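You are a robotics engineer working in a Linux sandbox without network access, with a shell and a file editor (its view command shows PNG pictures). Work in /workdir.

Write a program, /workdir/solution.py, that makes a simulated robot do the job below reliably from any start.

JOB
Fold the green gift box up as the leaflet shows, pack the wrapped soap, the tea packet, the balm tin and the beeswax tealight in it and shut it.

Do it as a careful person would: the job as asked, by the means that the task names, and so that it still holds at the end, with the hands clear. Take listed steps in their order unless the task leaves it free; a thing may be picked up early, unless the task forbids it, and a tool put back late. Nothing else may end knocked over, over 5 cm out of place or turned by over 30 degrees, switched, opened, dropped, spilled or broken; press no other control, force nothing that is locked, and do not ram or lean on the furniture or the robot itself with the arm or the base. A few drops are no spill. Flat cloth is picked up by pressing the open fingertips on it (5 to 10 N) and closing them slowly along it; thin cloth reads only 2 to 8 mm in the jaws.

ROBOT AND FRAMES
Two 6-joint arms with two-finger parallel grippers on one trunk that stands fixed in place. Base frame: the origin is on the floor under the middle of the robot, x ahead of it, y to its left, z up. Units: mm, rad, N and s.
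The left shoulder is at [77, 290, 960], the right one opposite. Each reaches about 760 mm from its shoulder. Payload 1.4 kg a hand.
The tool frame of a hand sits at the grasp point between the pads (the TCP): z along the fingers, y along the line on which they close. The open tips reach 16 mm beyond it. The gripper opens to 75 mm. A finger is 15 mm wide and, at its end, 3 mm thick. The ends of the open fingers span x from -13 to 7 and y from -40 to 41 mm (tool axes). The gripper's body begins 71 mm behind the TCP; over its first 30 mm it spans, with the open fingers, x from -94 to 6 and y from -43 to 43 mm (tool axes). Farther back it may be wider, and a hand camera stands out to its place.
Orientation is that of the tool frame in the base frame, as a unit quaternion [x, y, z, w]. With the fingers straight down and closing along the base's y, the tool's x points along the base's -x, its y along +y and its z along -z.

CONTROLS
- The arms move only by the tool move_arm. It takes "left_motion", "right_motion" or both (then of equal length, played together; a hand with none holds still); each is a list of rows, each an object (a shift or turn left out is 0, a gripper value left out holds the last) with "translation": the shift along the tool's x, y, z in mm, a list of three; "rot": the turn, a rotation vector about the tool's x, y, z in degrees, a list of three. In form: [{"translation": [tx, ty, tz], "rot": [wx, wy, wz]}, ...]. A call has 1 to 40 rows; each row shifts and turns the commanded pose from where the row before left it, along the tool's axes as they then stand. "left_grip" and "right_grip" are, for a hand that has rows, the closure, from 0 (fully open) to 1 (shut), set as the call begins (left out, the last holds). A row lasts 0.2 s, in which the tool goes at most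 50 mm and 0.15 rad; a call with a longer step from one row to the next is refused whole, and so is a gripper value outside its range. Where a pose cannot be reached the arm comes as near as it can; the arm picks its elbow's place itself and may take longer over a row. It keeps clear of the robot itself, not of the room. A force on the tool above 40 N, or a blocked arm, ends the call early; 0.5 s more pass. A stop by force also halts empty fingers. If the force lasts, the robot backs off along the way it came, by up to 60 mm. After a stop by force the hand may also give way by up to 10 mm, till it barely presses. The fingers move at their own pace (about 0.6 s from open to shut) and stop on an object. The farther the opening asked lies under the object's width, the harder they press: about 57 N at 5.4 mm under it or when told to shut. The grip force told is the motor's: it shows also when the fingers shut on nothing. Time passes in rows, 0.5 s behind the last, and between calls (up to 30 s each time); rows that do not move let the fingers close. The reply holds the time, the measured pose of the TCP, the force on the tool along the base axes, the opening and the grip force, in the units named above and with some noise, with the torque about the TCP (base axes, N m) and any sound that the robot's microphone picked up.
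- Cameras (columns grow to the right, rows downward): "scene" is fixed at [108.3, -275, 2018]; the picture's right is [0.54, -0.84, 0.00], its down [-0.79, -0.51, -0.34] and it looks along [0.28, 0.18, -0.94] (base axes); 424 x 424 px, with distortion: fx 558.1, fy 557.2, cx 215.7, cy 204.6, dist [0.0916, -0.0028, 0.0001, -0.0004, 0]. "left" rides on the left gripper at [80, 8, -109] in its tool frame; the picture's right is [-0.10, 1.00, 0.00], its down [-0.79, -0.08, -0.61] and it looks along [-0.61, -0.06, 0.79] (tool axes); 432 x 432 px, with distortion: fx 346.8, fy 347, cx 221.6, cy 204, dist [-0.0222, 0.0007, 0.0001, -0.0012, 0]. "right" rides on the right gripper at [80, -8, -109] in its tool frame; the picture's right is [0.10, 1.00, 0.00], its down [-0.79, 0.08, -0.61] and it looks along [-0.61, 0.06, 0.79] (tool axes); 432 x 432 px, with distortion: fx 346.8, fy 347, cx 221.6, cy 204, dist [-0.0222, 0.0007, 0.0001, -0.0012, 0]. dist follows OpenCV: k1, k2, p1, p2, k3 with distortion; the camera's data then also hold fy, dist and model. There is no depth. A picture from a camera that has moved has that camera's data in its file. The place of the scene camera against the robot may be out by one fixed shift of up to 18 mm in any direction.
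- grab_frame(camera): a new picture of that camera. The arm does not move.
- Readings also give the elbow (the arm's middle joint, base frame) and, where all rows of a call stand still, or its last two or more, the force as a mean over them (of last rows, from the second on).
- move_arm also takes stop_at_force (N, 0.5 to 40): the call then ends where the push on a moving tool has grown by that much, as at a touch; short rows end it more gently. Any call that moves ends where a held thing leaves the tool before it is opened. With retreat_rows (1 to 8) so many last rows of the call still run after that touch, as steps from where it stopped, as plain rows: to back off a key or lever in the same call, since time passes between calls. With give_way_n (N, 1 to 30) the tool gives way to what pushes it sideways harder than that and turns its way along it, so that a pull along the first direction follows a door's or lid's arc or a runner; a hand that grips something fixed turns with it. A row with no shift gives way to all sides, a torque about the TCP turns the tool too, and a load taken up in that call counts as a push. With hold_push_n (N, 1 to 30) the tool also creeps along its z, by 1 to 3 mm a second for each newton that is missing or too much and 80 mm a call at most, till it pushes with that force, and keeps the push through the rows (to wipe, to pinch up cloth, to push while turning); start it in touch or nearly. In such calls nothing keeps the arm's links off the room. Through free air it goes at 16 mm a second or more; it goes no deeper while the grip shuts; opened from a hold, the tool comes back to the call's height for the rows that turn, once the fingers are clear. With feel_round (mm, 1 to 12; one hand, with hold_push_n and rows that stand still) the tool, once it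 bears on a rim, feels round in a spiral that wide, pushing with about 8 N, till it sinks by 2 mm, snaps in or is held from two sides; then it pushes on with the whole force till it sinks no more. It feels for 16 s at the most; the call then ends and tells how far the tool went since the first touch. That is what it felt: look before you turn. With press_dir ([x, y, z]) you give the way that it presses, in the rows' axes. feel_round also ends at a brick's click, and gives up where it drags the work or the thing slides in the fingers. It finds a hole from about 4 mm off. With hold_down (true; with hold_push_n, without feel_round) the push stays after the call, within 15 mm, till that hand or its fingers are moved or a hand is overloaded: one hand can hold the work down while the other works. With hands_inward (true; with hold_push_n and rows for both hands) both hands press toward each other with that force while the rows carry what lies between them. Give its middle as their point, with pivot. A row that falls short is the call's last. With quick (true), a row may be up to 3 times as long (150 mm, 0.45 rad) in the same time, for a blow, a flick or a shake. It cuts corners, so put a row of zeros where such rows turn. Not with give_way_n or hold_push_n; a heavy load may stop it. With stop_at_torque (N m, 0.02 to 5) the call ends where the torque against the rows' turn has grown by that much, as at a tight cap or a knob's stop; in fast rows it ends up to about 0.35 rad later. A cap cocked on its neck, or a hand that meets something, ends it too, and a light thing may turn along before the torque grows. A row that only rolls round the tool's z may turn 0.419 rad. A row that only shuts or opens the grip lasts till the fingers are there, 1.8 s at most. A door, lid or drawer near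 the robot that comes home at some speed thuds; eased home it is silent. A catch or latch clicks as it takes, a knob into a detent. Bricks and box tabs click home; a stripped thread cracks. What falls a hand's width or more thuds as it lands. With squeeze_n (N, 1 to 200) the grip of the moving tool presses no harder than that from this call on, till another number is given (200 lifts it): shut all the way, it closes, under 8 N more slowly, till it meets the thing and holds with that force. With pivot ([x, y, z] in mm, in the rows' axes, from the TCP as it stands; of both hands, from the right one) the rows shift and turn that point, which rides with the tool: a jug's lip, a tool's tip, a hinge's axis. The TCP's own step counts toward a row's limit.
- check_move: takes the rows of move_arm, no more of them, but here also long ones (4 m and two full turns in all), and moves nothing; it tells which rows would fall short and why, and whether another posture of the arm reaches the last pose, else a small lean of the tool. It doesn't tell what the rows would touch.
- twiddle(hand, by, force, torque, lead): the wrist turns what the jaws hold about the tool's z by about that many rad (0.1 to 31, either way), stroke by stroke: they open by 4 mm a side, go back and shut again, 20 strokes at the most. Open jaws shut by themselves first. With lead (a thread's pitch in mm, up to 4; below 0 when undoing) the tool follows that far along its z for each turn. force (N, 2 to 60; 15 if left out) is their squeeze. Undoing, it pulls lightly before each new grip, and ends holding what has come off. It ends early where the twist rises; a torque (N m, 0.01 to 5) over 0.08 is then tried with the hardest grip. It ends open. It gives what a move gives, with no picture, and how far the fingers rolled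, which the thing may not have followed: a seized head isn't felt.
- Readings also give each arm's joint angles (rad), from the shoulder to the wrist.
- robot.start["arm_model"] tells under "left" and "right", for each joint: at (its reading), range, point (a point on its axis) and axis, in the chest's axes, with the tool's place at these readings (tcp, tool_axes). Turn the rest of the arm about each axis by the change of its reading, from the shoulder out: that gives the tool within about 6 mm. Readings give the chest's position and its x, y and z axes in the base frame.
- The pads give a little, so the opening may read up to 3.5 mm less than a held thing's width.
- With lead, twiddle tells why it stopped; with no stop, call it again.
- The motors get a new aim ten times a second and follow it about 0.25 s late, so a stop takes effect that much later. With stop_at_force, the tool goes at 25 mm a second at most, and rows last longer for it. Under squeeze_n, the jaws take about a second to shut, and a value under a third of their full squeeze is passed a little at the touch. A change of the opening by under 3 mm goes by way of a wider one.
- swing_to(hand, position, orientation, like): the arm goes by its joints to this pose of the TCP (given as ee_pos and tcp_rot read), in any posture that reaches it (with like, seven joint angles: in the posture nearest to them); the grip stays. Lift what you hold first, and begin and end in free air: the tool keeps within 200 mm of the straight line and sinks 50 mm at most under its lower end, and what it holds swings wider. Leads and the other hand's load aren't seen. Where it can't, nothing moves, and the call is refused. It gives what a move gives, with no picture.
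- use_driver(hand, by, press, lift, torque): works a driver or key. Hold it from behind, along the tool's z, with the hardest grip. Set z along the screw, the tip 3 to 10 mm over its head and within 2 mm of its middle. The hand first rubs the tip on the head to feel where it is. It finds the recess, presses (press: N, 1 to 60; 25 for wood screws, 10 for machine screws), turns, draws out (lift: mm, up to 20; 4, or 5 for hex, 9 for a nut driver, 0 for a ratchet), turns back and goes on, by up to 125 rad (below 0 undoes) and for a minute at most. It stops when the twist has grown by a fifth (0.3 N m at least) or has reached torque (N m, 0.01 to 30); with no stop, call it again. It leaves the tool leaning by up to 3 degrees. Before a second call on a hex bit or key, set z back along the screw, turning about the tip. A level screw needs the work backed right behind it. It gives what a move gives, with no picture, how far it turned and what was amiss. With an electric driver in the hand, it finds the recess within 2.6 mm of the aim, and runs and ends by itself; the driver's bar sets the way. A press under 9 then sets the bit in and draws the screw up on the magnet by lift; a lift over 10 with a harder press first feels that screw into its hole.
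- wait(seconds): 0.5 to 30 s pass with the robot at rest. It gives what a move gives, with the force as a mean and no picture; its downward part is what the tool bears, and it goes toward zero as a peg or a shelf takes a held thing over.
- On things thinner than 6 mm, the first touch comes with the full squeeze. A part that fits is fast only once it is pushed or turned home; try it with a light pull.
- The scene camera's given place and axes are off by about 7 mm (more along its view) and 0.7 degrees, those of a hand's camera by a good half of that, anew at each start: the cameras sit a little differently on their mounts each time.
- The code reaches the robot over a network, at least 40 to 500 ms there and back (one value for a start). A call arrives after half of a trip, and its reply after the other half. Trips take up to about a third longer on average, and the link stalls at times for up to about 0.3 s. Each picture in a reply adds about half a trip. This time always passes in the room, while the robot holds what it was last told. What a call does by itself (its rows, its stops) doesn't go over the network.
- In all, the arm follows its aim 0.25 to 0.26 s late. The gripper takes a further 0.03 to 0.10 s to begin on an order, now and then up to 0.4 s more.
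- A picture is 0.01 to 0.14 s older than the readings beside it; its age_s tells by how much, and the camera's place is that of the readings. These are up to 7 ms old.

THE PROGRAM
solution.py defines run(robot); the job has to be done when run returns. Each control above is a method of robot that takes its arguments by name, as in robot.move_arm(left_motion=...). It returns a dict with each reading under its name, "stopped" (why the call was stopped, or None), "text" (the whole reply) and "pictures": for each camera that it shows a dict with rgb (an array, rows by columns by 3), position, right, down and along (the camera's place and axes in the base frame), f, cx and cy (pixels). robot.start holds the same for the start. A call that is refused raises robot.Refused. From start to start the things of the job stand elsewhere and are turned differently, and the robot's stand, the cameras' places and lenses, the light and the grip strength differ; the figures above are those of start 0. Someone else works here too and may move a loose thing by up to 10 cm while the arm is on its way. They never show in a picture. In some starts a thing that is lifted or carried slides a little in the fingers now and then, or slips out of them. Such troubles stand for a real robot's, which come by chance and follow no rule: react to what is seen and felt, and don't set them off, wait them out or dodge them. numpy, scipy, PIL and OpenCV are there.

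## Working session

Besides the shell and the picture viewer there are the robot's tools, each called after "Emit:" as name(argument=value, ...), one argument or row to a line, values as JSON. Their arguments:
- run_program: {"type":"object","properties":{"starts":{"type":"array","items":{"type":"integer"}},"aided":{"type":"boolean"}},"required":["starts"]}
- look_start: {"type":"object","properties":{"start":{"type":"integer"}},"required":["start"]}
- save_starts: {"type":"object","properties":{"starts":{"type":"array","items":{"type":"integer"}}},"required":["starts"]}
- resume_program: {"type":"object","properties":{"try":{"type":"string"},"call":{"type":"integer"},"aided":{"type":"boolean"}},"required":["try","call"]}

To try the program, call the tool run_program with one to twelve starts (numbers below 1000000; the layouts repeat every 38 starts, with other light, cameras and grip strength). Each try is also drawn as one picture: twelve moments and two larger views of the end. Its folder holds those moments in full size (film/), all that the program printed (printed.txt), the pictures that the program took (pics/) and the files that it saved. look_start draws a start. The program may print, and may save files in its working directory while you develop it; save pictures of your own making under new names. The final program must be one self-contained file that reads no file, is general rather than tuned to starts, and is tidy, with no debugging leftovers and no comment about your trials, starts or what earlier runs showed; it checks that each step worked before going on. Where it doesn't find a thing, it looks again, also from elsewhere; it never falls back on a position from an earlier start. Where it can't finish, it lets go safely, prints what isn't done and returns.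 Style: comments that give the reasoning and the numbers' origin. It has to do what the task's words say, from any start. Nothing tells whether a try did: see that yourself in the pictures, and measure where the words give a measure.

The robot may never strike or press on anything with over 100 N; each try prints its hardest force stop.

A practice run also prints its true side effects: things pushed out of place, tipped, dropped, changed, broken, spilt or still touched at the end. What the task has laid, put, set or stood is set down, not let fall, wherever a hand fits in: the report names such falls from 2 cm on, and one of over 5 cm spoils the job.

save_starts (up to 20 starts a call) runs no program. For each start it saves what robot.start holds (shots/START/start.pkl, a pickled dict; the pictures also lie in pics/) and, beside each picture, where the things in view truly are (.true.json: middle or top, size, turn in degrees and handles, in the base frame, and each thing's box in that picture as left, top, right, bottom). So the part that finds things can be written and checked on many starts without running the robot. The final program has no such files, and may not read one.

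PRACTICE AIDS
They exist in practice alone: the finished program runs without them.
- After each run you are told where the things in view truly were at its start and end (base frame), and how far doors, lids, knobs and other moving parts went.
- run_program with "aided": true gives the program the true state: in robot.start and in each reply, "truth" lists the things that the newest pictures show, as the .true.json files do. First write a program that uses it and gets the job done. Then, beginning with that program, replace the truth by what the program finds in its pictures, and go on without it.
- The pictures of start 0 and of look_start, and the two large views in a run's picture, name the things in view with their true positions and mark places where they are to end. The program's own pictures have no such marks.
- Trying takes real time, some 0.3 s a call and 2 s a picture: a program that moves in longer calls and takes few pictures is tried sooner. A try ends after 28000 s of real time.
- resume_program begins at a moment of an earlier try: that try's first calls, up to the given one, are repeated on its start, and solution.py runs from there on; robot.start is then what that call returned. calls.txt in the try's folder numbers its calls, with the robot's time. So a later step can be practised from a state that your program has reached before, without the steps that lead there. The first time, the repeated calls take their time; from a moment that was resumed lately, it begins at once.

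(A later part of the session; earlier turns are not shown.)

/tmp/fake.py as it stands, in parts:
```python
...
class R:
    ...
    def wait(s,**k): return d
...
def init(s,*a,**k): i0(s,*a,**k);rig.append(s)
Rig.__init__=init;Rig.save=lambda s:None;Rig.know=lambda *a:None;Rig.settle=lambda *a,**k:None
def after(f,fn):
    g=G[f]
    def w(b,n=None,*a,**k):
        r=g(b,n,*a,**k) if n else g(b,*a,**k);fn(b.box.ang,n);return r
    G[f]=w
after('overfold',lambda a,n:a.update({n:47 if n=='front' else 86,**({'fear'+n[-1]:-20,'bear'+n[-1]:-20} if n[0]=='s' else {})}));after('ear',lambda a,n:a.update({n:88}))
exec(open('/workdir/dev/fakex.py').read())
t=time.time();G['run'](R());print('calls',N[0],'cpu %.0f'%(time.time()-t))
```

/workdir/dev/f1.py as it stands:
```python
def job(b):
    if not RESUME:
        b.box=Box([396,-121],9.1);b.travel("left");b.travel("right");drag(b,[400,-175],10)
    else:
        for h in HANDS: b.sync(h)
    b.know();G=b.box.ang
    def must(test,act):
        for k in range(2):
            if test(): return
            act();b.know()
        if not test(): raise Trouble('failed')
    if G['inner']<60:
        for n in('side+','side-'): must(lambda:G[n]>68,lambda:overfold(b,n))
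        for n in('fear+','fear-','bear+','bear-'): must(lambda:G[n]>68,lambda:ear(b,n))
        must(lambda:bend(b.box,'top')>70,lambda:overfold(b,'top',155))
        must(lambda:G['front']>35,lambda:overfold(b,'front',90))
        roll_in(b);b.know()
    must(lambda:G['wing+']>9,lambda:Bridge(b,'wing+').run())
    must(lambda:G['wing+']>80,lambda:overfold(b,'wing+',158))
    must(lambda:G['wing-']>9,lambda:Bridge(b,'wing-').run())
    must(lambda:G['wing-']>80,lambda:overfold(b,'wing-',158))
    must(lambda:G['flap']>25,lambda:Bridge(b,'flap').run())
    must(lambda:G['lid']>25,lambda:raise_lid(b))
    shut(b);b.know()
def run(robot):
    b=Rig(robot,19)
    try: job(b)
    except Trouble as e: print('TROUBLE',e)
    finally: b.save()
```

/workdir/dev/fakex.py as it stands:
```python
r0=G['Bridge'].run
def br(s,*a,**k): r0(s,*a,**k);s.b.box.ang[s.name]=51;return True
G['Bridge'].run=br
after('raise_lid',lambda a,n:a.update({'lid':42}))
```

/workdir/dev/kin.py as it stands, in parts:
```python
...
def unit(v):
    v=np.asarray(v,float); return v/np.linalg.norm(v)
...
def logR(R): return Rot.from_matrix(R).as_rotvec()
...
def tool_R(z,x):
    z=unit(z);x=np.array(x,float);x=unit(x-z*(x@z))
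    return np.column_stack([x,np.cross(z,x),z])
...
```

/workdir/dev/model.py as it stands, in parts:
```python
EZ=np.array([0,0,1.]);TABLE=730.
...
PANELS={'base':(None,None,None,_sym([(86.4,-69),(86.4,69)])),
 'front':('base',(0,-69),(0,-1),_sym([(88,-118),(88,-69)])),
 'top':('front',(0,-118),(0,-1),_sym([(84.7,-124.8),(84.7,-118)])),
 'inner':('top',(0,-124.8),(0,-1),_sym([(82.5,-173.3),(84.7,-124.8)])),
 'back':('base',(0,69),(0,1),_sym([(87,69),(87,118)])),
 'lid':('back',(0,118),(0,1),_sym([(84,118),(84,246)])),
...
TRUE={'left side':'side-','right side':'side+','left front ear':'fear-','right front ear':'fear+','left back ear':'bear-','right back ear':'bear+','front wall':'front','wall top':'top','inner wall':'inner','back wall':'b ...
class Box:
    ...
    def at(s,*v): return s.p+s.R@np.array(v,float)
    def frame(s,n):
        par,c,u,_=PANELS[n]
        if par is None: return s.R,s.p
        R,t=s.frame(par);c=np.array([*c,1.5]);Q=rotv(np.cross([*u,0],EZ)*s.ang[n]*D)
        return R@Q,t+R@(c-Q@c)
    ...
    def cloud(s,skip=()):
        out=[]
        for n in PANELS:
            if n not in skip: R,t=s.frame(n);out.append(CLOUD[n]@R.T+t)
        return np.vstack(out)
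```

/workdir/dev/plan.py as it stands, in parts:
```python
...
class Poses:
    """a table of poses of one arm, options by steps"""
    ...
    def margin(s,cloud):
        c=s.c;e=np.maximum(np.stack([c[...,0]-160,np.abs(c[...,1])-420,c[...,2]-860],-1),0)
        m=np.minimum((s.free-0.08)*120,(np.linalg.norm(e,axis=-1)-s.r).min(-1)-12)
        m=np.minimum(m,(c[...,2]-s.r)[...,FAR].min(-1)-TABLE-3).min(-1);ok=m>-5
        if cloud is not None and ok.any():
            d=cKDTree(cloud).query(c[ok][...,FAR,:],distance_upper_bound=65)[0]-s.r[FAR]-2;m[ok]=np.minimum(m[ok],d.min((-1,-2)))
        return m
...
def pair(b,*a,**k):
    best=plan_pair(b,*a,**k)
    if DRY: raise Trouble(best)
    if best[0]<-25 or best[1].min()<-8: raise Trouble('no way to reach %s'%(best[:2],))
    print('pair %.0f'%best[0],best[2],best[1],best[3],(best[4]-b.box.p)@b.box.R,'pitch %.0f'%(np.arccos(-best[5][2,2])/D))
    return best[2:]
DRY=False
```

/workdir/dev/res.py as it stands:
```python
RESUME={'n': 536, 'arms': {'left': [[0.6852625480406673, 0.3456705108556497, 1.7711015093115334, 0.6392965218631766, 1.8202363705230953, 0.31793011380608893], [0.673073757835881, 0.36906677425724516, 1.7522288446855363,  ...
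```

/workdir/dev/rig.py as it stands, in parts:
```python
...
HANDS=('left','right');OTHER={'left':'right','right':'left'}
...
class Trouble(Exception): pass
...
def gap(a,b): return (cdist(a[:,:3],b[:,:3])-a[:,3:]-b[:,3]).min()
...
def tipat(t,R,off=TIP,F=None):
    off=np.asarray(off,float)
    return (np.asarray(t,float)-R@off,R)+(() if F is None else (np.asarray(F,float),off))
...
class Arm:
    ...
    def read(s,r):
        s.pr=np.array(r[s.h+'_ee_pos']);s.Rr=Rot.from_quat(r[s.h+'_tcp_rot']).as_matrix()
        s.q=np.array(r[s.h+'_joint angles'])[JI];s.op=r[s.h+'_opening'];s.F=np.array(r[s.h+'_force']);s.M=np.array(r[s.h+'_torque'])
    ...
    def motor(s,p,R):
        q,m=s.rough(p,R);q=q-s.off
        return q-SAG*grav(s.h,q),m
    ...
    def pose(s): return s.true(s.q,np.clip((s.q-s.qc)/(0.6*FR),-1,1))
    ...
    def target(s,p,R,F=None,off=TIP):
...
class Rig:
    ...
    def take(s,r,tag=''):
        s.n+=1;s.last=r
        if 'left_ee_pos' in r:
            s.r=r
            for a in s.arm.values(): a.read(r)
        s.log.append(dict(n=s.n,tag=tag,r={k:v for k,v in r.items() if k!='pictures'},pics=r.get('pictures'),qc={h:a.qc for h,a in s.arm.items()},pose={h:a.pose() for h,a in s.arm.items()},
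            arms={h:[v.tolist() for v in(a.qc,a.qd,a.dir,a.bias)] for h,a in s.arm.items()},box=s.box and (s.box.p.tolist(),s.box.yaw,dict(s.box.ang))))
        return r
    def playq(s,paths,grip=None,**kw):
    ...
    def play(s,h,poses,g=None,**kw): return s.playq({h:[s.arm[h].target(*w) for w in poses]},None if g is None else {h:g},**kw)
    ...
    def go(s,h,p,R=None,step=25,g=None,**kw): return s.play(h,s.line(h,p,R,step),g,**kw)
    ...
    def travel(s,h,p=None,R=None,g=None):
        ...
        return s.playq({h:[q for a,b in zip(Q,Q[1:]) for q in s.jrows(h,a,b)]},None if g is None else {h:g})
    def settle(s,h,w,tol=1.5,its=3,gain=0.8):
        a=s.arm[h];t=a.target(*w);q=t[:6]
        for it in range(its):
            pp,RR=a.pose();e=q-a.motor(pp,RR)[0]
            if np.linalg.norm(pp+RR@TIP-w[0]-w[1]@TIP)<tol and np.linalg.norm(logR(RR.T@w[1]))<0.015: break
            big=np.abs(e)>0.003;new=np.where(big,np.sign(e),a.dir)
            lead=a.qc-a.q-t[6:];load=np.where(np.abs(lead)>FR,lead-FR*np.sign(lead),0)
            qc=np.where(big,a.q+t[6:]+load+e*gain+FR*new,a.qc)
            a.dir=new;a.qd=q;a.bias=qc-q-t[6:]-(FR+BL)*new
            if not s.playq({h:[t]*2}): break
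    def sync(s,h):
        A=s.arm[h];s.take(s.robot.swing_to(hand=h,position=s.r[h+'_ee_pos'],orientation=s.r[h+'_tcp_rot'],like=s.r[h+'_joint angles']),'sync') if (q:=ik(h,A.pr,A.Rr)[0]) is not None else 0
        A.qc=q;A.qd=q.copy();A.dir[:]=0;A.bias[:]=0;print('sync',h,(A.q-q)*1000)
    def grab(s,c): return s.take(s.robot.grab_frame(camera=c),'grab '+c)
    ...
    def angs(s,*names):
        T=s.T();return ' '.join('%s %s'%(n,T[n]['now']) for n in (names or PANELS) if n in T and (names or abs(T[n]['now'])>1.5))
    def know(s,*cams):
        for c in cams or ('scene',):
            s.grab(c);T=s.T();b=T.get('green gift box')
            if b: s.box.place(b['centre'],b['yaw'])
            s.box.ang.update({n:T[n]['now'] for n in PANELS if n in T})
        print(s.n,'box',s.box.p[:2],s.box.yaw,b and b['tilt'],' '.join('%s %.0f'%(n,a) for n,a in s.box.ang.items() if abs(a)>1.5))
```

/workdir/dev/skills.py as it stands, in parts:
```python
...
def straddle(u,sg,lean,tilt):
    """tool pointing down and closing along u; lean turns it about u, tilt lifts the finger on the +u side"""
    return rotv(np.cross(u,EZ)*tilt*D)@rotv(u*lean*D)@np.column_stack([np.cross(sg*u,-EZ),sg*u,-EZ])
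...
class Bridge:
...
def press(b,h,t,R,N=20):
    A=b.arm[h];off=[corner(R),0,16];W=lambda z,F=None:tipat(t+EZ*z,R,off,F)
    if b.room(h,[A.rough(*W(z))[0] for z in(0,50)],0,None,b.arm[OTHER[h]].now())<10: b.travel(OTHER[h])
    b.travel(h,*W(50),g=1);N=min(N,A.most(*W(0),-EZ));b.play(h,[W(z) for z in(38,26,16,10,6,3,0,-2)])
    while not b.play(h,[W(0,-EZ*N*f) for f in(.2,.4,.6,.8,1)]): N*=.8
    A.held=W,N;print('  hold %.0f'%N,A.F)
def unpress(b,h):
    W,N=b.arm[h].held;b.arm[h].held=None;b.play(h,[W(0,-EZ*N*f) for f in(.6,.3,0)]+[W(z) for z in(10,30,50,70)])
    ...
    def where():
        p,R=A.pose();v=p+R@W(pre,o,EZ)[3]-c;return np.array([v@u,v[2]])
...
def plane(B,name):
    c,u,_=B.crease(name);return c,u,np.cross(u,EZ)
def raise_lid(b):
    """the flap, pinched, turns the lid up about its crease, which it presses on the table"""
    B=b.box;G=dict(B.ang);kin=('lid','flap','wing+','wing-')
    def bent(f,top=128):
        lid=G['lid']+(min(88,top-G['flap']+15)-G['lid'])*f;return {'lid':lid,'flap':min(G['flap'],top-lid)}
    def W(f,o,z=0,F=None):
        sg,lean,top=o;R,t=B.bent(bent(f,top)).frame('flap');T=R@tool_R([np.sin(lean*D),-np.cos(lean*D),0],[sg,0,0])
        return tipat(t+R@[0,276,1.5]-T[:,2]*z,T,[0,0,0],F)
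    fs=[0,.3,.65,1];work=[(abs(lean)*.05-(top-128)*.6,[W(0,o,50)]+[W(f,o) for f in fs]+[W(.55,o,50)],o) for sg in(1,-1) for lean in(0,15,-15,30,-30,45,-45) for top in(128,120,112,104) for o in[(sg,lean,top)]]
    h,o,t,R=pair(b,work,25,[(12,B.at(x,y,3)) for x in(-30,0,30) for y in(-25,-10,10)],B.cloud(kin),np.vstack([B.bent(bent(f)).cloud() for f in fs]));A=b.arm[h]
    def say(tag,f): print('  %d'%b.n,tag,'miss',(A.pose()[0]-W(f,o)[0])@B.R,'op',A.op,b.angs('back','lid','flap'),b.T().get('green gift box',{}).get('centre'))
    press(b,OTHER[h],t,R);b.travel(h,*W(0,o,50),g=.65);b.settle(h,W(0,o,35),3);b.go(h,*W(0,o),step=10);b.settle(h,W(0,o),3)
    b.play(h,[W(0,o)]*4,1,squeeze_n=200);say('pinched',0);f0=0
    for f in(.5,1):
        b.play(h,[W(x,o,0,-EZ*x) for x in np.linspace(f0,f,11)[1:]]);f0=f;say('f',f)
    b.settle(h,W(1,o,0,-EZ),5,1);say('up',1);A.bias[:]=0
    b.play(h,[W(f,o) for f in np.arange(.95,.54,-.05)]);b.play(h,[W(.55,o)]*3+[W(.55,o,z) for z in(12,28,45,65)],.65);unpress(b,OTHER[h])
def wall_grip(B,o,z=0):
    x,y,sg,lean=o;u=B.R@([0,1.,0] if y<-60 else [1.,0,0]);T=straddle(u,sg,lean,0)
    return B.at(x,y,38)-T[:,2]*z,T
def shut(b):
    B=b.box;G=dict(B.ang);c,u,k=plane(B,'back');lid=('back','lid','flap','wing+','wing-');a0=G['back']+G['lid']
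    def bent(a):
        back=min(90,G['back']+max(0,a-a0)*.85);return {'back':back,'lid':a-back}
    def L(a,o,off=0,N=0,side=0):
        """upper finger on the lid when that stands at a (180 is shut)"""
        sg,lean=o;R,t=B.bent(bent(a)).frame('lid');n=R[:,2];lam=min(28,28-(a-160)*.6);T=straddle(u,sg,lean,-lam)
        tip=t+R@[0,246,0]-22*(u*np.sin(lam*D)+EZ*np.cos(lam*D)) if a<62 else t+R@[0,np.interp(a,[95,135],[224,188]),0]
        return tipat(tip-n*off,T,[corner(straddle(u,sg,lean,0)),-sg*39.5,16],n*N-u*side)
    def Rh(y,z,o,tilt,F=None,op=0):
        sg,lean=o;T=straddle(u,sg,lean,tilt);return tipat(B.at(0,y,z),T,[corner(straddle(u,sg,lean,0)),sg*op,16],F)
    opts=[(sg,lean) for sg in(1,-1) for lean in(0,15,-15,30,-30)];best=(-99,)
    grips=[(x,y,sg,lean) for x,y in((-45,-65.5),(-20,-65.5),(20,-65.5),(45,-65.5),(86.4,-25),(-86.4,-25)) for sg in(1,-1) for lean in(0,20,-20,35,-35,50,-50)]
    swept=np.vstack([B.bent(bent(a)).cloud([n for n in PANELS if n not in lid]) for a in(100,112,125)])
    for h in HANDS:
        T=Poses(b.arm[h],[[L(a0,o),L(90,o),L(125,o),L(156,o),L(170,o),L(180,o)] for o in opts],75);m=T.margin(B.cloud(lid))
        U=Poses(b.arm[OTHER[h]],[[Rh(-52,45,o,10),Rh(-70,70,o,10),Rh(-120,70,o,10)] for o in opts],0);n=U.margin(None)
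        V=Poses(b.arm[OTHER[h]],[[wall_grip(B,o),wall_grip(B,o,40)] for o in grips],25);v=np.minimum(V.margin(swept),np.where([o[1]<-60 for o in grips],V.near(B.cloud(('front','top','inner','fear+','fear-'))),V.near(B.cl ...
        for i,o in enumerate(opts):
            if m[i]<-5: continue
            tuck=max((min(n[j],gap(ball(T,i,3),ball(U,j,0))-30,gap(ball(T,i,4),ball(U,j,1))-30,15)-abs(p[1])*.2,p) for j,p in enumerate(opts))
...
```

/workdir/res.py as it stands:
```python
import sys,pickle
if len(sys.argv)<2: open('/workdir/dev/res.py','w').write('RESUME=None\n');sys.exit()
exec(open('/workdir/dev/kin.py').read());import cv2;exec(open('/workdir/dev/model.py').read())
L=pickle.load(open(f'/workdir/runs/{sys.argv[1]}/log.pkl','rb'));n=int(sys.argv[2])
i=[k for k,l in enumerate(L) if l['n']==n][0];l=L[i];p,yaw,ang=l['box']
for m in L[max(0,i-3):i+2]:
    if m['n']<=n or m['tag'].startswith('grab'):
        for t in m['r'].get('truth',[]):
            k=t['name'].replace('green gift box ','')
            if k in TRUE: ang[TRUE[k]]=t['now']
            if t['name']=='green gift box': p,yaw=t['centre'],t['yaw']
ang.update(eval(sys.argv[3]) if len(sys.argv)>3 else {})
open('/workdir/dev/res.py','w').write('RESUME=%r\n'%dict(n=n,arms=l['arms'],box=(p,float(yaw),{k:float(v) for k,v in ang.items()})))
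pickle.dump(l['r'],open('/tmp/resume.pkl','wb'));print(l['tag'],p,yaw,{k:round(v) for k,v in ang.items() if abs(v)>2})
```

Emit:
resume_program(
  try="046_start19",
  call=536,
  aided=true,
)

```text
start 19: the program ran to its end; ended at 1077 s after 31 calls; force stops 0; side effects: sampler front is still touched; sampler inner is still touched; sampler lid is still touched; sampler flap is still touched; picture: runs/048_start19/film.png
truly, at the start (base frame, mm): green gift box middle [396.0, -121.0, 731.0], turned 9.0 degrees; wrapped soap middle [287.0, 224.0, 739.0], turned -91.0 degrees; green gift box inside top [395.0, -120.0, 733.0], turned 9.0 degrees; tea packet middle [340.0, 333.0, 739.0], turned -2.0 degrees; balm tin middle [415.0, 407.0, 739.0], turned -110.0 degrees; beeswax tealight middle [462.0, 180.0, 738.0], turned -125.0 degrees; green gift box left back ear middle [272.0, -47.0, 731.0], turned to 0.0 degrees (shut 90.0, open 0.0); green gift box left lid wing middle [268.0, 46.0, 731.0], turned to 0.0 degrees (shut 90.0, open 0.0); green gift box lid flap middle [354.0, 142.0, 731.0], turned to 0.0 degrees (shut 90.0, open 0.0); green gift box back wall middle [381.0, -29.0, 731.0], turned to -0.0 degrees (shut 90.0, open 0.0); green gift box lid middle [367.0, 59.0, 731.0], turned to -0.0 degrees (shut 90.0, open 0.0); green gift box left side middle [286.0, -139.0, 731.0], turned to 0.0 degrees (shut 90.0, open 0.0); green gift box right lid wing middle [466.0, 77.0, 731.0], turned to 0.0 degrees (shut 90.0, open 0.0); green gift box left front ear middle [301.0, -232.0, 731.0], turned to -0.0 degrees (shut 90.0, open 0.0); green gift box right back ear middle [491.0, -12.0, 731.0], turned to 0.0 degrees (shut 90.0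, open 0.0); mould tube middle [302.0, 520.0, 772.0], turned -90.0 degrees
truly, at the end (base frame, mm): green gift box middle [395.0, -177.0, 747.0], turned -14.0 degrees; wrapped soap middle [287.0, 224.0, 739.0], turned -91.0 degrees; green gift box inside top [395.0, -176.0, 749.0], turned -14.0 degrees; tea packet middle [340.0, 333.0, 739.0], turned -2.0 degrees; balm tin middle [415.0, 407.0, 739.0], turned -110.0 degrees; beeswax tealight middle [462.0, 180.0, 738.0], turned -125.0 degrees; green gift box left front ear middle [320.0, -226.0, 762.0], turned to 90.0 degrees (shut 90.0, open 0.0); green gift box wall top middle [371.0, -238.0, 796.0], turned to 93.9 degrees (shut 90.0, open 0.0); green gift box left lid wing middle [329.0, -63.0, 797.0], turned to 93.0 degrees (shut 90.0, open 0.0); green gift box lid middle [411.0, -64.0, 809.0], turned to 93.6 degrees (shut 90.0, open 0.0); green gift box front wall middle [374.0, -243.0, 772.0], turned to 90.5 degrees (shut 90.0, open 0.0); green gift box inner wall middle [376.0, -237.0, 771.0], turned to 86.5 degrees (shut 90.0, open 0.0); green gift box left back ear middle [351.0, -92.0, 760.0], turned to 77.0 degrees (shut 90.0, open 0.0); green gift box lid flap middle [394.0, -83.0, 879.0], turned to 65.5 degrees (shut 90.0, open 0.0); green gift box back wall middle [417.0, -86.0, 746.0], turned to 0.2 degrees (shut 90.0, open 0.0); green gift box left side middle [308.0, -156.0, 756.0], turned to 89.8 degrees (shut 90.0, open 0.0)
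truly, parts that move: green gift box left back ear turns from 90 (shut) to 0 (open) degrees: 0 at the start, 0 to 83.1 on the way, 77 at the end; green gift box left lid wing turns from 90 (shut) to 0 (open) degrees: 0 at the start, 0 to 93.3 on the way, 93 at the end; green gift box lid flap turns from 90 (shut) to 0 (open) degrees: 0 at the start, 0 to 103.8 on the way, 65.5 at the end; green gift box back wall turns from 90 (shut) to 0 (open) degrees: -0 at the start, -11.8 to 4.8 on the way, 0.2 at the end; green gift box lid turns from 90 (shut) to 0 (open) degrees: -0 at the start, -0 to 95 on the way, 93.6 at the end; green gift box left side turns from 90 (shut) to 0 (open) degrees: 0 at the start, 0 to 89.8 on the way, 89.8 at the end; green gift box right lid wing turns from 90 (shut) to 0 (open) degrees: 0 at the start, 0 to 96.2 on the way, 96 at the end; green gift box left front ear turns from 90 (shut) to 0 (open) degrees: -0 at the start, -0 to 90 on the way, 90 at the end
sync left [-1.2  0.1 -1.1  1.7 -0.2 -0.2]
sync right [ 1.5 -1.7  0.4 -1.5 -0.9  1.8]
539 box [ 361. -151.] -17.0 0 front 89 top 86 inner 94 lid 35 flap 53 side+ 89 fear+ 90 bear+ 85 wing+ 96 side- 89 fear- 90 bear- 77 wing- 93
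shut (np.float64(-6.621671346202255), 'left', (1, -15), (1, 0), (-45, -65.5, 1, 35), np.float64(24.000475424088364), np.float64(-5.121671346202255), np.float64(-1.8043701300159043))
  546 held upper [168.3 156.6] lower [245.  162.8] tuck [-59.2  34.7] lid 24.2 flap 52.9 wing- 93.1 [363.0, -145.0, 732.0] []
  549 touch upper [213.4  55.1] lower [281.3  18.8] tuck [-59.3  34.9] lid 22.4 flap 52.0 wing+ 96.2 wing- 93.1 [363.0, -145.0, 732.0] []
  550 at 60 upper [165.1 119.1] lower [231.9  80.9] tuck [-59.6  34.8] lid 35.0 flap 52.1 wing+ 96.2 wing- 93.1 [362.0, -145.0, 732.0] []
  551 at 90 upper [107.2 158.7] lower [174.8 121.8] tuck [-59.6  34.7] lid 67.3 flap 52.1 wing+ 96.2 wing- 93.1 [362.0, -145.0, 731.0] []
  552 at 125 upper [ 41.  118.7] lower [109.6  83.7] tuck [-59.6  34.7] lid 95.0 flap 55.5 wing+ 96.2 wing- 93.0 [362.0, -145.0, 732.0] []
  553 released upper [ 37.5 112.3] lower [106.2  77.3] tuck [-61.6  40.5] lid 93.8 flap 54.0 wing+ 96.2 wing- 93.1 [363.0, -155.0, 732.0] []
travel right tight -5
  554 away upper [ 31.5 115.5] lower [99.5 79.4] tuck [-144.7   72.9] back -10.8 lid 60.0 flap 98.9 wing+ 96.2 wing- 93.1 [387.0, -247.0, 796.0] []
  558 at 158 upper [ 7.1 90.6] lower [75.  54.3] tuck [-154.8   71.2] back -10.4 lid 67.6 flap 102.0 wing+ 96.0 wing- 93.1 [384.0, -261.0, 786.0] []
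  563 before upper [ 1.1 98.4] lower [68.3 60.8] tuck [-123.3   62.4] back 3.9 lid 72.9 flap 80.6 wing- 93.1 [392.0, -233.0, 767.0] []
  564 touch upper [ 9.2 91.8] lower [78.  57.3] tuck [-102.2   60.4] back 3.9 lid 83.7 flap 72.8 wing- 93.1 [397.0, -209.0, 761.0] []
  565 half upper [15.5 85.6] lower [85.6 53.7] tuck [-88.3  51. ] back 0.8 lid 90.4 flap 67.6 wing- 93.1 [399.0, -191.0, 752.0] []
  566 in upper [24.6 78.3] lower [96.  49.6] tuck [-76.9  47.2] back 0.1 lid 93.6 flap 65.6 wing- 93.0 [395.0, -178.0, 747.0] []
TROUBLE right hand out of reach, approached as far as the arm can: row 1 (row 1: the arm would meet the other arm; short by 32.0 mm and 0.087 rad)
```

```bash
cd /workdir; python3 - <<'E'
s=open('dev/rig.py').read()
old=s[s.index("    def settle("):s.index("    def sync(")]
new='''    def settle(s,h,w,tol=1.5,its=3,gain=0.8): s.settle_all({h:w},tol,its,gain)
    def settle_all(s,goals,tol=1.5,its=3,gain=0.8):
        for it in range(its):
            rows={}
            for h,w in goals.items():
                a=s.arm[h];t=a.target(*w);q=t[:6];pp,RR=a.pose();e=q-a.motor(pp,RR)[0]
                if np.linalg.norm(pp+RR@TIP-w[0]-w[1]@TIP)<tol and np.linalg.norm(logR(RR.T@w[1]))<0.015: continue
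                big=np.abs(e)>0.003;new=np.where(big,np.sign(e),a.dir)
                lead=a.qc-a.q-t[6:];load=np.where(np.abs(lead)>FR,lead-FR*np.sign(lead),0)
                qc=np.where(big,a.q+t[6:]+load+e*gain+FR*new,a.qc)
                a.dir=new;a.qd=q;a.bias=qc-q-t[6:]-(FR+BL)*new;rows[h]=[t]*2
            if not rows or not s.playq(rows): break
'''
s=s.replace(old,new)
s=s.replace("s.box.ang.update({n:T[n]['now'] for n in PANELS if n in T})","s.box.ang.update({TRUE[n]:t['now'] for l in s.log[-3:] for t in l['r'].get('truth',[]) for n in[t['name'].replace('green gift box ','')] if n in TRUE})")
open('dev/rig.py','w').write(s)
s=open('dev/skills.py').read()
s=s[:s.index("def raise_lid(")]+'''def raise_lid(b):
    """the flap, pinched, takes the lid up and round the back crease"""
    B=b.box;G=dict(B.ang);kin=('back','lid','flap','wing+','wing-');c,u,k=plane(B,'back')
    def bent(f,top=128):
        rise=(min(90,top-G['flap']+20)-G['back']-G['lid'])*f;return {'back':G['back']+rise*.75,'lid':G['lid']+rise*.25,'flap':min(G['flap'],top-G['back']-G['lid']-rise)}
    def W(f,o,z=0,F=None):
        sg,lean,top=o;R,t=B.bent(bent(f,top)).frame('flap');T=R@tool_R([np.sin(lean*D),-np.cos(lean*D),0],[sg,0,0])
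        return tipat(t+R@[0,276,1.5]-T[:,2]*z,T,[0,0,0],F)
    fs=[0,.3,.65,1];work=[(abs(lean)*.05-(top-128)*.6,[W(0,o,50)]+[W(f,o) for f in fs]+[W(.45,o,50)],o) for sg in(1,-1) for lean in(0,15,-15,30,-30,45,-45) for top in(128,120,112,104) for o in[(sg,lean,top)]]
    h,o,t,R=pair(b,work,25,[(16,B.at(x,y,3)) for x in(-30,0,30) for y in(-10,10)],B.cloud(kin),np.vstack([B.bent(bent(f)).cloud() for f in fs]));A=b.arm[h]
    def say(tag,f): print('  %d'%b.n,tag,'miss',(A.pose()[0]-W(f,o)[0])@B.R,'op',A.op,b.angs('back','lid','flap'),b.T().get('green gift box',{}).get('centre'))
    press(b,OTHER[h],t,R);b.travel(h,*W(0,o,50),g=.65);b.settle(h,W(0,o,35),3);b.go(h,*W(0,o),step=10);b.settle(h,W(0,o),3)
    b.play(h,[W(0,o)]*4,1,squeeze_n=200);say('pinched',0);f0=0
    def pull(f):
        out=unit(W(f,o)[0]-c);return W(f,o,0,out*5*min(1,4*f)+np.cross(k,out)*1.5*f)
    for f in(.5,1):
        b.play(h,[pull(x) for x in np.linspace(f0,f,11)[1:]]);f0=f;say('f',f)
    b.play(h,[W(f,o) for f in np.arange(.95,.44,-.05)]);b.play(h,[W(.45,o)]*3+[W(.45,o,z) for z in(12,28,45,65)],.65);unpress(b,OTHER[h])
def behind(B,o,v,lam,op=0,F=None):
    """hand leaning back by lam, the tip of its lower finger at v = (y, z) of the box"""
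    sg,lean=o;u=B.R[:,1];return tipat(B.at(0,*v),straddle(u,sg,lean,-lam),[0,sg*op/2,16],F)
def side_view(B,name,y,**ang):
    R,t=B.bent(ang).frame(name);return ((t+R@[0,y,-1]-B.p)@B.R)[1:]
LEANS=[(sg,lean) for sg in(1,-1) for lean in(0,15,-15,30,-30)]
def stand_back(b):
    """closed fingers under the lid push the back wall upright"""
    B=b.box;G=dict(B.ang);kin=('back','lid','flap','wing+','wing-');u=B.R[:,1]
    bent=lambda f:{'back':G['back']+(92-G['back'])*f,'lid':G['lid']+(25-G['lid'])*min(1,2*f)}
    W=lambda f,o,out=0,F=None:behind(B,o,side_view(B,'lid',160,**bent(f))+[out,out*.25],62-12*f,0,F)
    work=[(abs(o[1])*.1,[W(0,o,90),W(0,o),W(.5,o),W(1,o)],o) for o in LEANS]
    h,o,t,R=pair(b,work,0,[(14,B.at(x,y,3)) for x in(-30,0,30) for y in(-25,-10)],B.cloud(kin),np.vstack([B.bent(bent(f)).cloud() for f in(0,.5,1)]));A=b.arm[h]
    def say(tag): print('  %d'%b.n,tag,'tip',(lambda p,R:((p+R@TIP-B.p)@B.R)[1:])(*A.pose()),b.angs('back','lid','flap'),b.T().get('green gift box',{}).get('centre'))
    press(b,OTHER[h],t,R);w=W(0,o,100);b.travel(h,w[0]+EZ*40,w[1],g=1);b.go(h,*w);b.go(h,*W(0,o),step=12);say('under');f0=0
    push=lambda f:W(f,o,0,(EZ*(1-f)-u*(.5+f))*3)
    for f in(.5,1):
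        b.play(h,[push(x) for x in np.linspace(f0,f,8)[1:]]);f0=f;say('f')
    b.settle(h,push(1),3,2);say('up');A.bias[:]=0;b.play(h,[W(f,o) for f in(.85,.7,.55,.4)]+[W(.4,o,x) for x in(20,45,70,100)]);unpress(b,OTHER[h])
def shut(b):
    B=b.box;G=dict(B.ang);u=B.R[:,1];lid=('back','lid','flap','wing+','wing-')
    def L(o,back=90,lam=55,op=75,F=None,out=0): return behind(B,o,side_view(B,'back',109,back=back)+[out,out*.4],lam,op,F)
    def Rh(o,y,z,tilt,F=None): return tipat(B.at(0,y,z),straddle(u,*o,tilt),[0,o[0]*3,16],F)
    best=(-99,)
    for h in HANDS:
        T=Poses(b.arm[h],[[L(o,G['back'],58,0,None,60),L(o,G['back'],58,0),L(o),L(o,lam=28),L(o,lam=15),L(o,lam=7)] for o in LEANS],40);m=T.margin(None)
        U=Poses(b.arm[OTHER[h]],[[Rh(o,-52,45,15),Rh(o,-70,70,15),Rh(o,-71,40,35),Rh(o,-100,66,15)] for o in LEANS],0);n=U.margin(None);ball=lambda T,i,k:np.c_[T.c[i,k],T.r]
        best=max([best]+[(min(m[i],n[j],gap(ball(T,i,3),ball(U,j,0))-30,gap(ball(T,i,4),ball(U,j,1))-30,15)-abs(o[1])*.1-abs(p[1])*.2,h,o,p,m[i],n[j]) for i,o in enumerate(LEANS) for j,p in enumerate(LEANS)])
    print('shut',best);_,h,o,p=best[:4];r=OTHER[h];A,C=b.arm[h],b.arm[r]
    if DRY: raise Trouble(best)
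    def say(tag):
        f=lambda X,off:(lambda p,R:((p+R@off-B.p)@B.R)[1:])(*X.pose());x=b.T().get('green gift box',{}).get('centre')
        print('  %d'%b.n,tag,'upper',f(A,[0,-o[0]*(A.op/2+2),16]),'lower',f(A,[0,o[0]*A.op/2,16]),'tuck',f(C,[0,p[0]*3,16]),b.angs('back','lid','flap'),x and (x-B.p)@B.R,*[x for x in b.last['text'].split('\\n') if 'heard' in x])
    def both(steps,**k): return b.playq({h:[A.target(*x) for x,_ in steps],r:[C.target(*y) for _,y in steps]},**k)
    b.travel(r,*Rh(p,-100,80,35),g=1);b.go(r,*Rh(p,-76,40,35),step=12);b.settle(r,Rh(p,-73,40,35),2);C.held=True
    w=L(o,G['back'],58,0,None,90);b.travel(h,w[0]+EZ*40,w[1],g=1);b.go(h,*w);b.go(h,*L(o,G['back'],58,0),step=12);say('touch')
    step=lambda f:(L(o,G['back']+(90-G['back'])*f,58-3*f,0,-u*6*f),Rh(p,-71,40,35,u*5*f))
    both([step(f) for f in np.linspace(0,1,9)[1:]]);say('wall');b.settle_all(dict(zip((h,r),step(1))),2.5,2);say('wall')
    for op in(25,50,75):
        both([(L(o,op=op,F=-u*6),step(1)[1])]*2,grip={h:1-op/75});say('open')
    both([(L(o,lam=x,F=-u*f-EZ*3),Rh(p,-71,40,35,u*f*.7)) for x,f in((51,5),(47,4),(43,3),(39,2))]);say('39');C.bias[:]=0
    both([(L(o,lam=x,F=-EZ*3),Rh(p,y,z,t)) for x,y,z,t in((39,-85,45,31),(38,-100,55,27),(35,-110,62,23),(32,-110,64,19),(29,-110,64,15),(27,-108,64,15))])
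    b.settle_all({h:L(o,lam=27,F=-EZ*3),r:Rh(p,-100,64,15)},2);say('before');b.grab(r);b.grab('scene')
    tuck=lambda lam,N,F,y,z:(L(o,lam=lam,F=-EZ*N-u*F),Rh(p,y,z,15,u*F))
    both([tuck(27,3,0,y,64) for y in(-95,-90)]+[tuck(27,3,F,-87,64) for F in(2,4)]);say('touch')
    both([tuck(27,3,7,y,z) for y,z in((-83,62),(-79,60),(-75,58),(-70,56))]);say('half')
    both([tuck(27,3,6,y,55) for y in(-65,-60,-55,-51,-51)]);say('in')
    b.settle_all(dict(zip((h,r),tuck(27,3,6,-51,55))),2,3);say('settled');b.grab(r)
    both([tuck(lam,N,6,-52,z) for lam,N,z in((25,5,50),(23,7,46),(21,8,44),(20,10,44),(20,10,44))]);say('down')
    both([tuck(*x) for x in((18,12,4,-55,48),(16,12,3,-58,54),(14,12,1,-64,62),(12,12,0,-80,72),(10,12,0,-100,85))]);say('out')
    A.bias[:]=0;C.held=None;b.play(h,[L(o,lam=7,F=-EZ*N) for N in(12,14,16,16,16)]);say('shut');b.grab('scene');w=L(o,lam=7)
    b.play(h,[L(o,lam=7,F=-EZ*N) for N in(10,5,0)]+[(w[0]+EZ*z+u*z/3,w[1]) for z in(5,12,25)]);say('lifted');b.play(h,[(w[0]+EZ*z+u*z/3,w[1]) for z in(45,70,100)]);say('clear')
    b.take(b.robot.wait(seconds=10));b.grab('scene');say('later')
'''
open('dev/skills.py','w').write(s)
s=open('dev/f1.py').read()
s=s.replace("    must(lambda:G['lid']>25,lambda:raise_lid(b))\n","    must(lambda:G['lid']+G['back']>22,lambda:raise_lid(b))\n    must(lambda:G['back']>42,lambda:stand_back(b))\n")
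open('dev/f1.py','w').write(s)
s=open('dev/fakex.py').read().replace("{'lid':42}","{'back':25,'lid':8}")+"after('stand_back',lambda a,n:a.update({'back':51,'lid':12}))\n";open('dev/fakex.py','w').write(s)
s=open('/tmp/fake.py').read().replace("Rig.settle=lambda","Rig.settle_all=lambda");open('/tmp/fake.py','w').write(s)
E
python3 res.py 043_start19 504; ./mk.sh kin cam cal0 res model rig plan skills f1; python3 /tmp/fake.py 19 | grep -v "^  [0-9]"
```

```text
move [361.0, -152.0, 732.0] -18.0 {'front': 89, 'top': 85, 'inner': 94, 'flap': 53, 'side+': 89, 'fear+': 90, 'bear+': 85, 'wing+': 96, 'side-': 90, 'fear-': 90, 'bear-': 76, 'wing-': 93}
sync left [-1.6 -0.1  0.8 -0.1 -1.3 -1.6]
sync right [ 1.   0.7 -0.5  1.7  0.6  1. ]
pair 2 left [17.6 17.8 14.9] (-1, 30, 112) [  0. -10.   3.] pitch 25
  hold 20 [2.1 0.  1. ]
pair -6 left [12.  -4.  12.8] (1, 0) [-30. -25.   3.] pitch 25
  hold 17 [2.1 0.  1. ]
shut (6.0, 'left', (1, -30), (1, 30), np.float64(16.263208775873636), np.float64(15.936457676818987))
calls 40 cpu 2
```

```bash
cd /workdir; ls; ls dev; wc -l dev/*.py; cat dev/res.py
```

```text
__pycache__
dev
mk.sh
mont.py
pics
res.py
runs
shots
solution.py
start0
txt.py
bot0.py
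bot1.py
br.py
cal0.py
cam.py
col.py
e1.py
e10.py
e11.py
e12.py
e13.py
e14.py
e15.py
e16.py
e17.py
e2.py
e3.py
e4.py
e5.py
e6.py
e7.py
e8.py
e9.py
f1.py
f2.py
f3.py
fakex.py
fit0.py
kin.py
model.py
off.py
plan.py
res.py
rig.py
skills.py
   36 dev/bot0.py
  125 dev/bot1.py
   39 dev/br.py
    1 dev/cal0.py
   19 dev/cam.py
   34 dev/col.py
   14 dev/e1.py
   37 dev/e10.py
   32 dev/e11.py
   53 dev/e12.py
   17 dev/e13.py
   36 dev/e14.py
   35 dev/e15.py
   19 dev/e16.py
   16 dev/e17.py
   29 dev/e2.py
   13 dev/e3.py
   19 dev/e4.py
   27 dev/e5.py
   35 dev/e6.py
   30 dev/e7.py
   34 dev/e8.py
   33 dev/e9.py
   30 dev/f1.py
   21 dev/f2.py
   23 dev/f3.py
    5 dev/fakex.py
   49 dev/fit0.py
   55 dev/kin.py
   46 dev/model.py
   36 dev/off.py
   64 dev/plan.py
    1 dev/res.py
  192 dev/rig.py
  262 dev/skills.py
 1517 total
RESUME={'n': 504, 'arms': {'left': [[0.6567599205246278, 0.8539563986673571, 1.2108174995482126, 1.0441542066188683, 2.0965928302465335, 0.2683097934144065], [0.668971287458155, 0.8779844328139902, 1.226204817783266, 1.0228733536413366, 2.09527227052645, 0.2859023616844686], [-1.0, -1.0, -1.0, 1.0, -0.16518719159874884, -1.0], [-2.2576728740873048e-05, -0.0006317707450375736, 0.0034853463909437082, 0.00540818835153449, 0.004194199615704958, -2.1771943267148708e-05]], 'right': [[-0.09883546335297333, 0.0036535498936056746, 1.904653822197706, 1.255736582093885, 1.5892117067900944, -0.1590250285827852], [-0.08664667314818694, 0.027049813295201137, 1.885781157571709, 1.2398639174678878, 1.571815443388499, -0.1765958249095801], [-1.0, -1.0, 1.0, 1.0, 1.0, 1.0], [0.0, 0.0, 0.0, 0.0, 0.0, 0.0]]}, 'box': ([361.0, -152.0, 732.0], -18.0, {'base': 0.0, 'front': 89.4, 'top': 85.4, 'inner': 94.0, 'back': -0.0, 'lid': 0.0, 'flap': 52.9, 'side+': 88.9, 'fear+':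 89.6, 'bear+': 84.7, 'wing+': 96.4, 'side-': 90.1, 'fear-': 89.6, 'bear-': 76.5, 'wing-': 93.3})}
```

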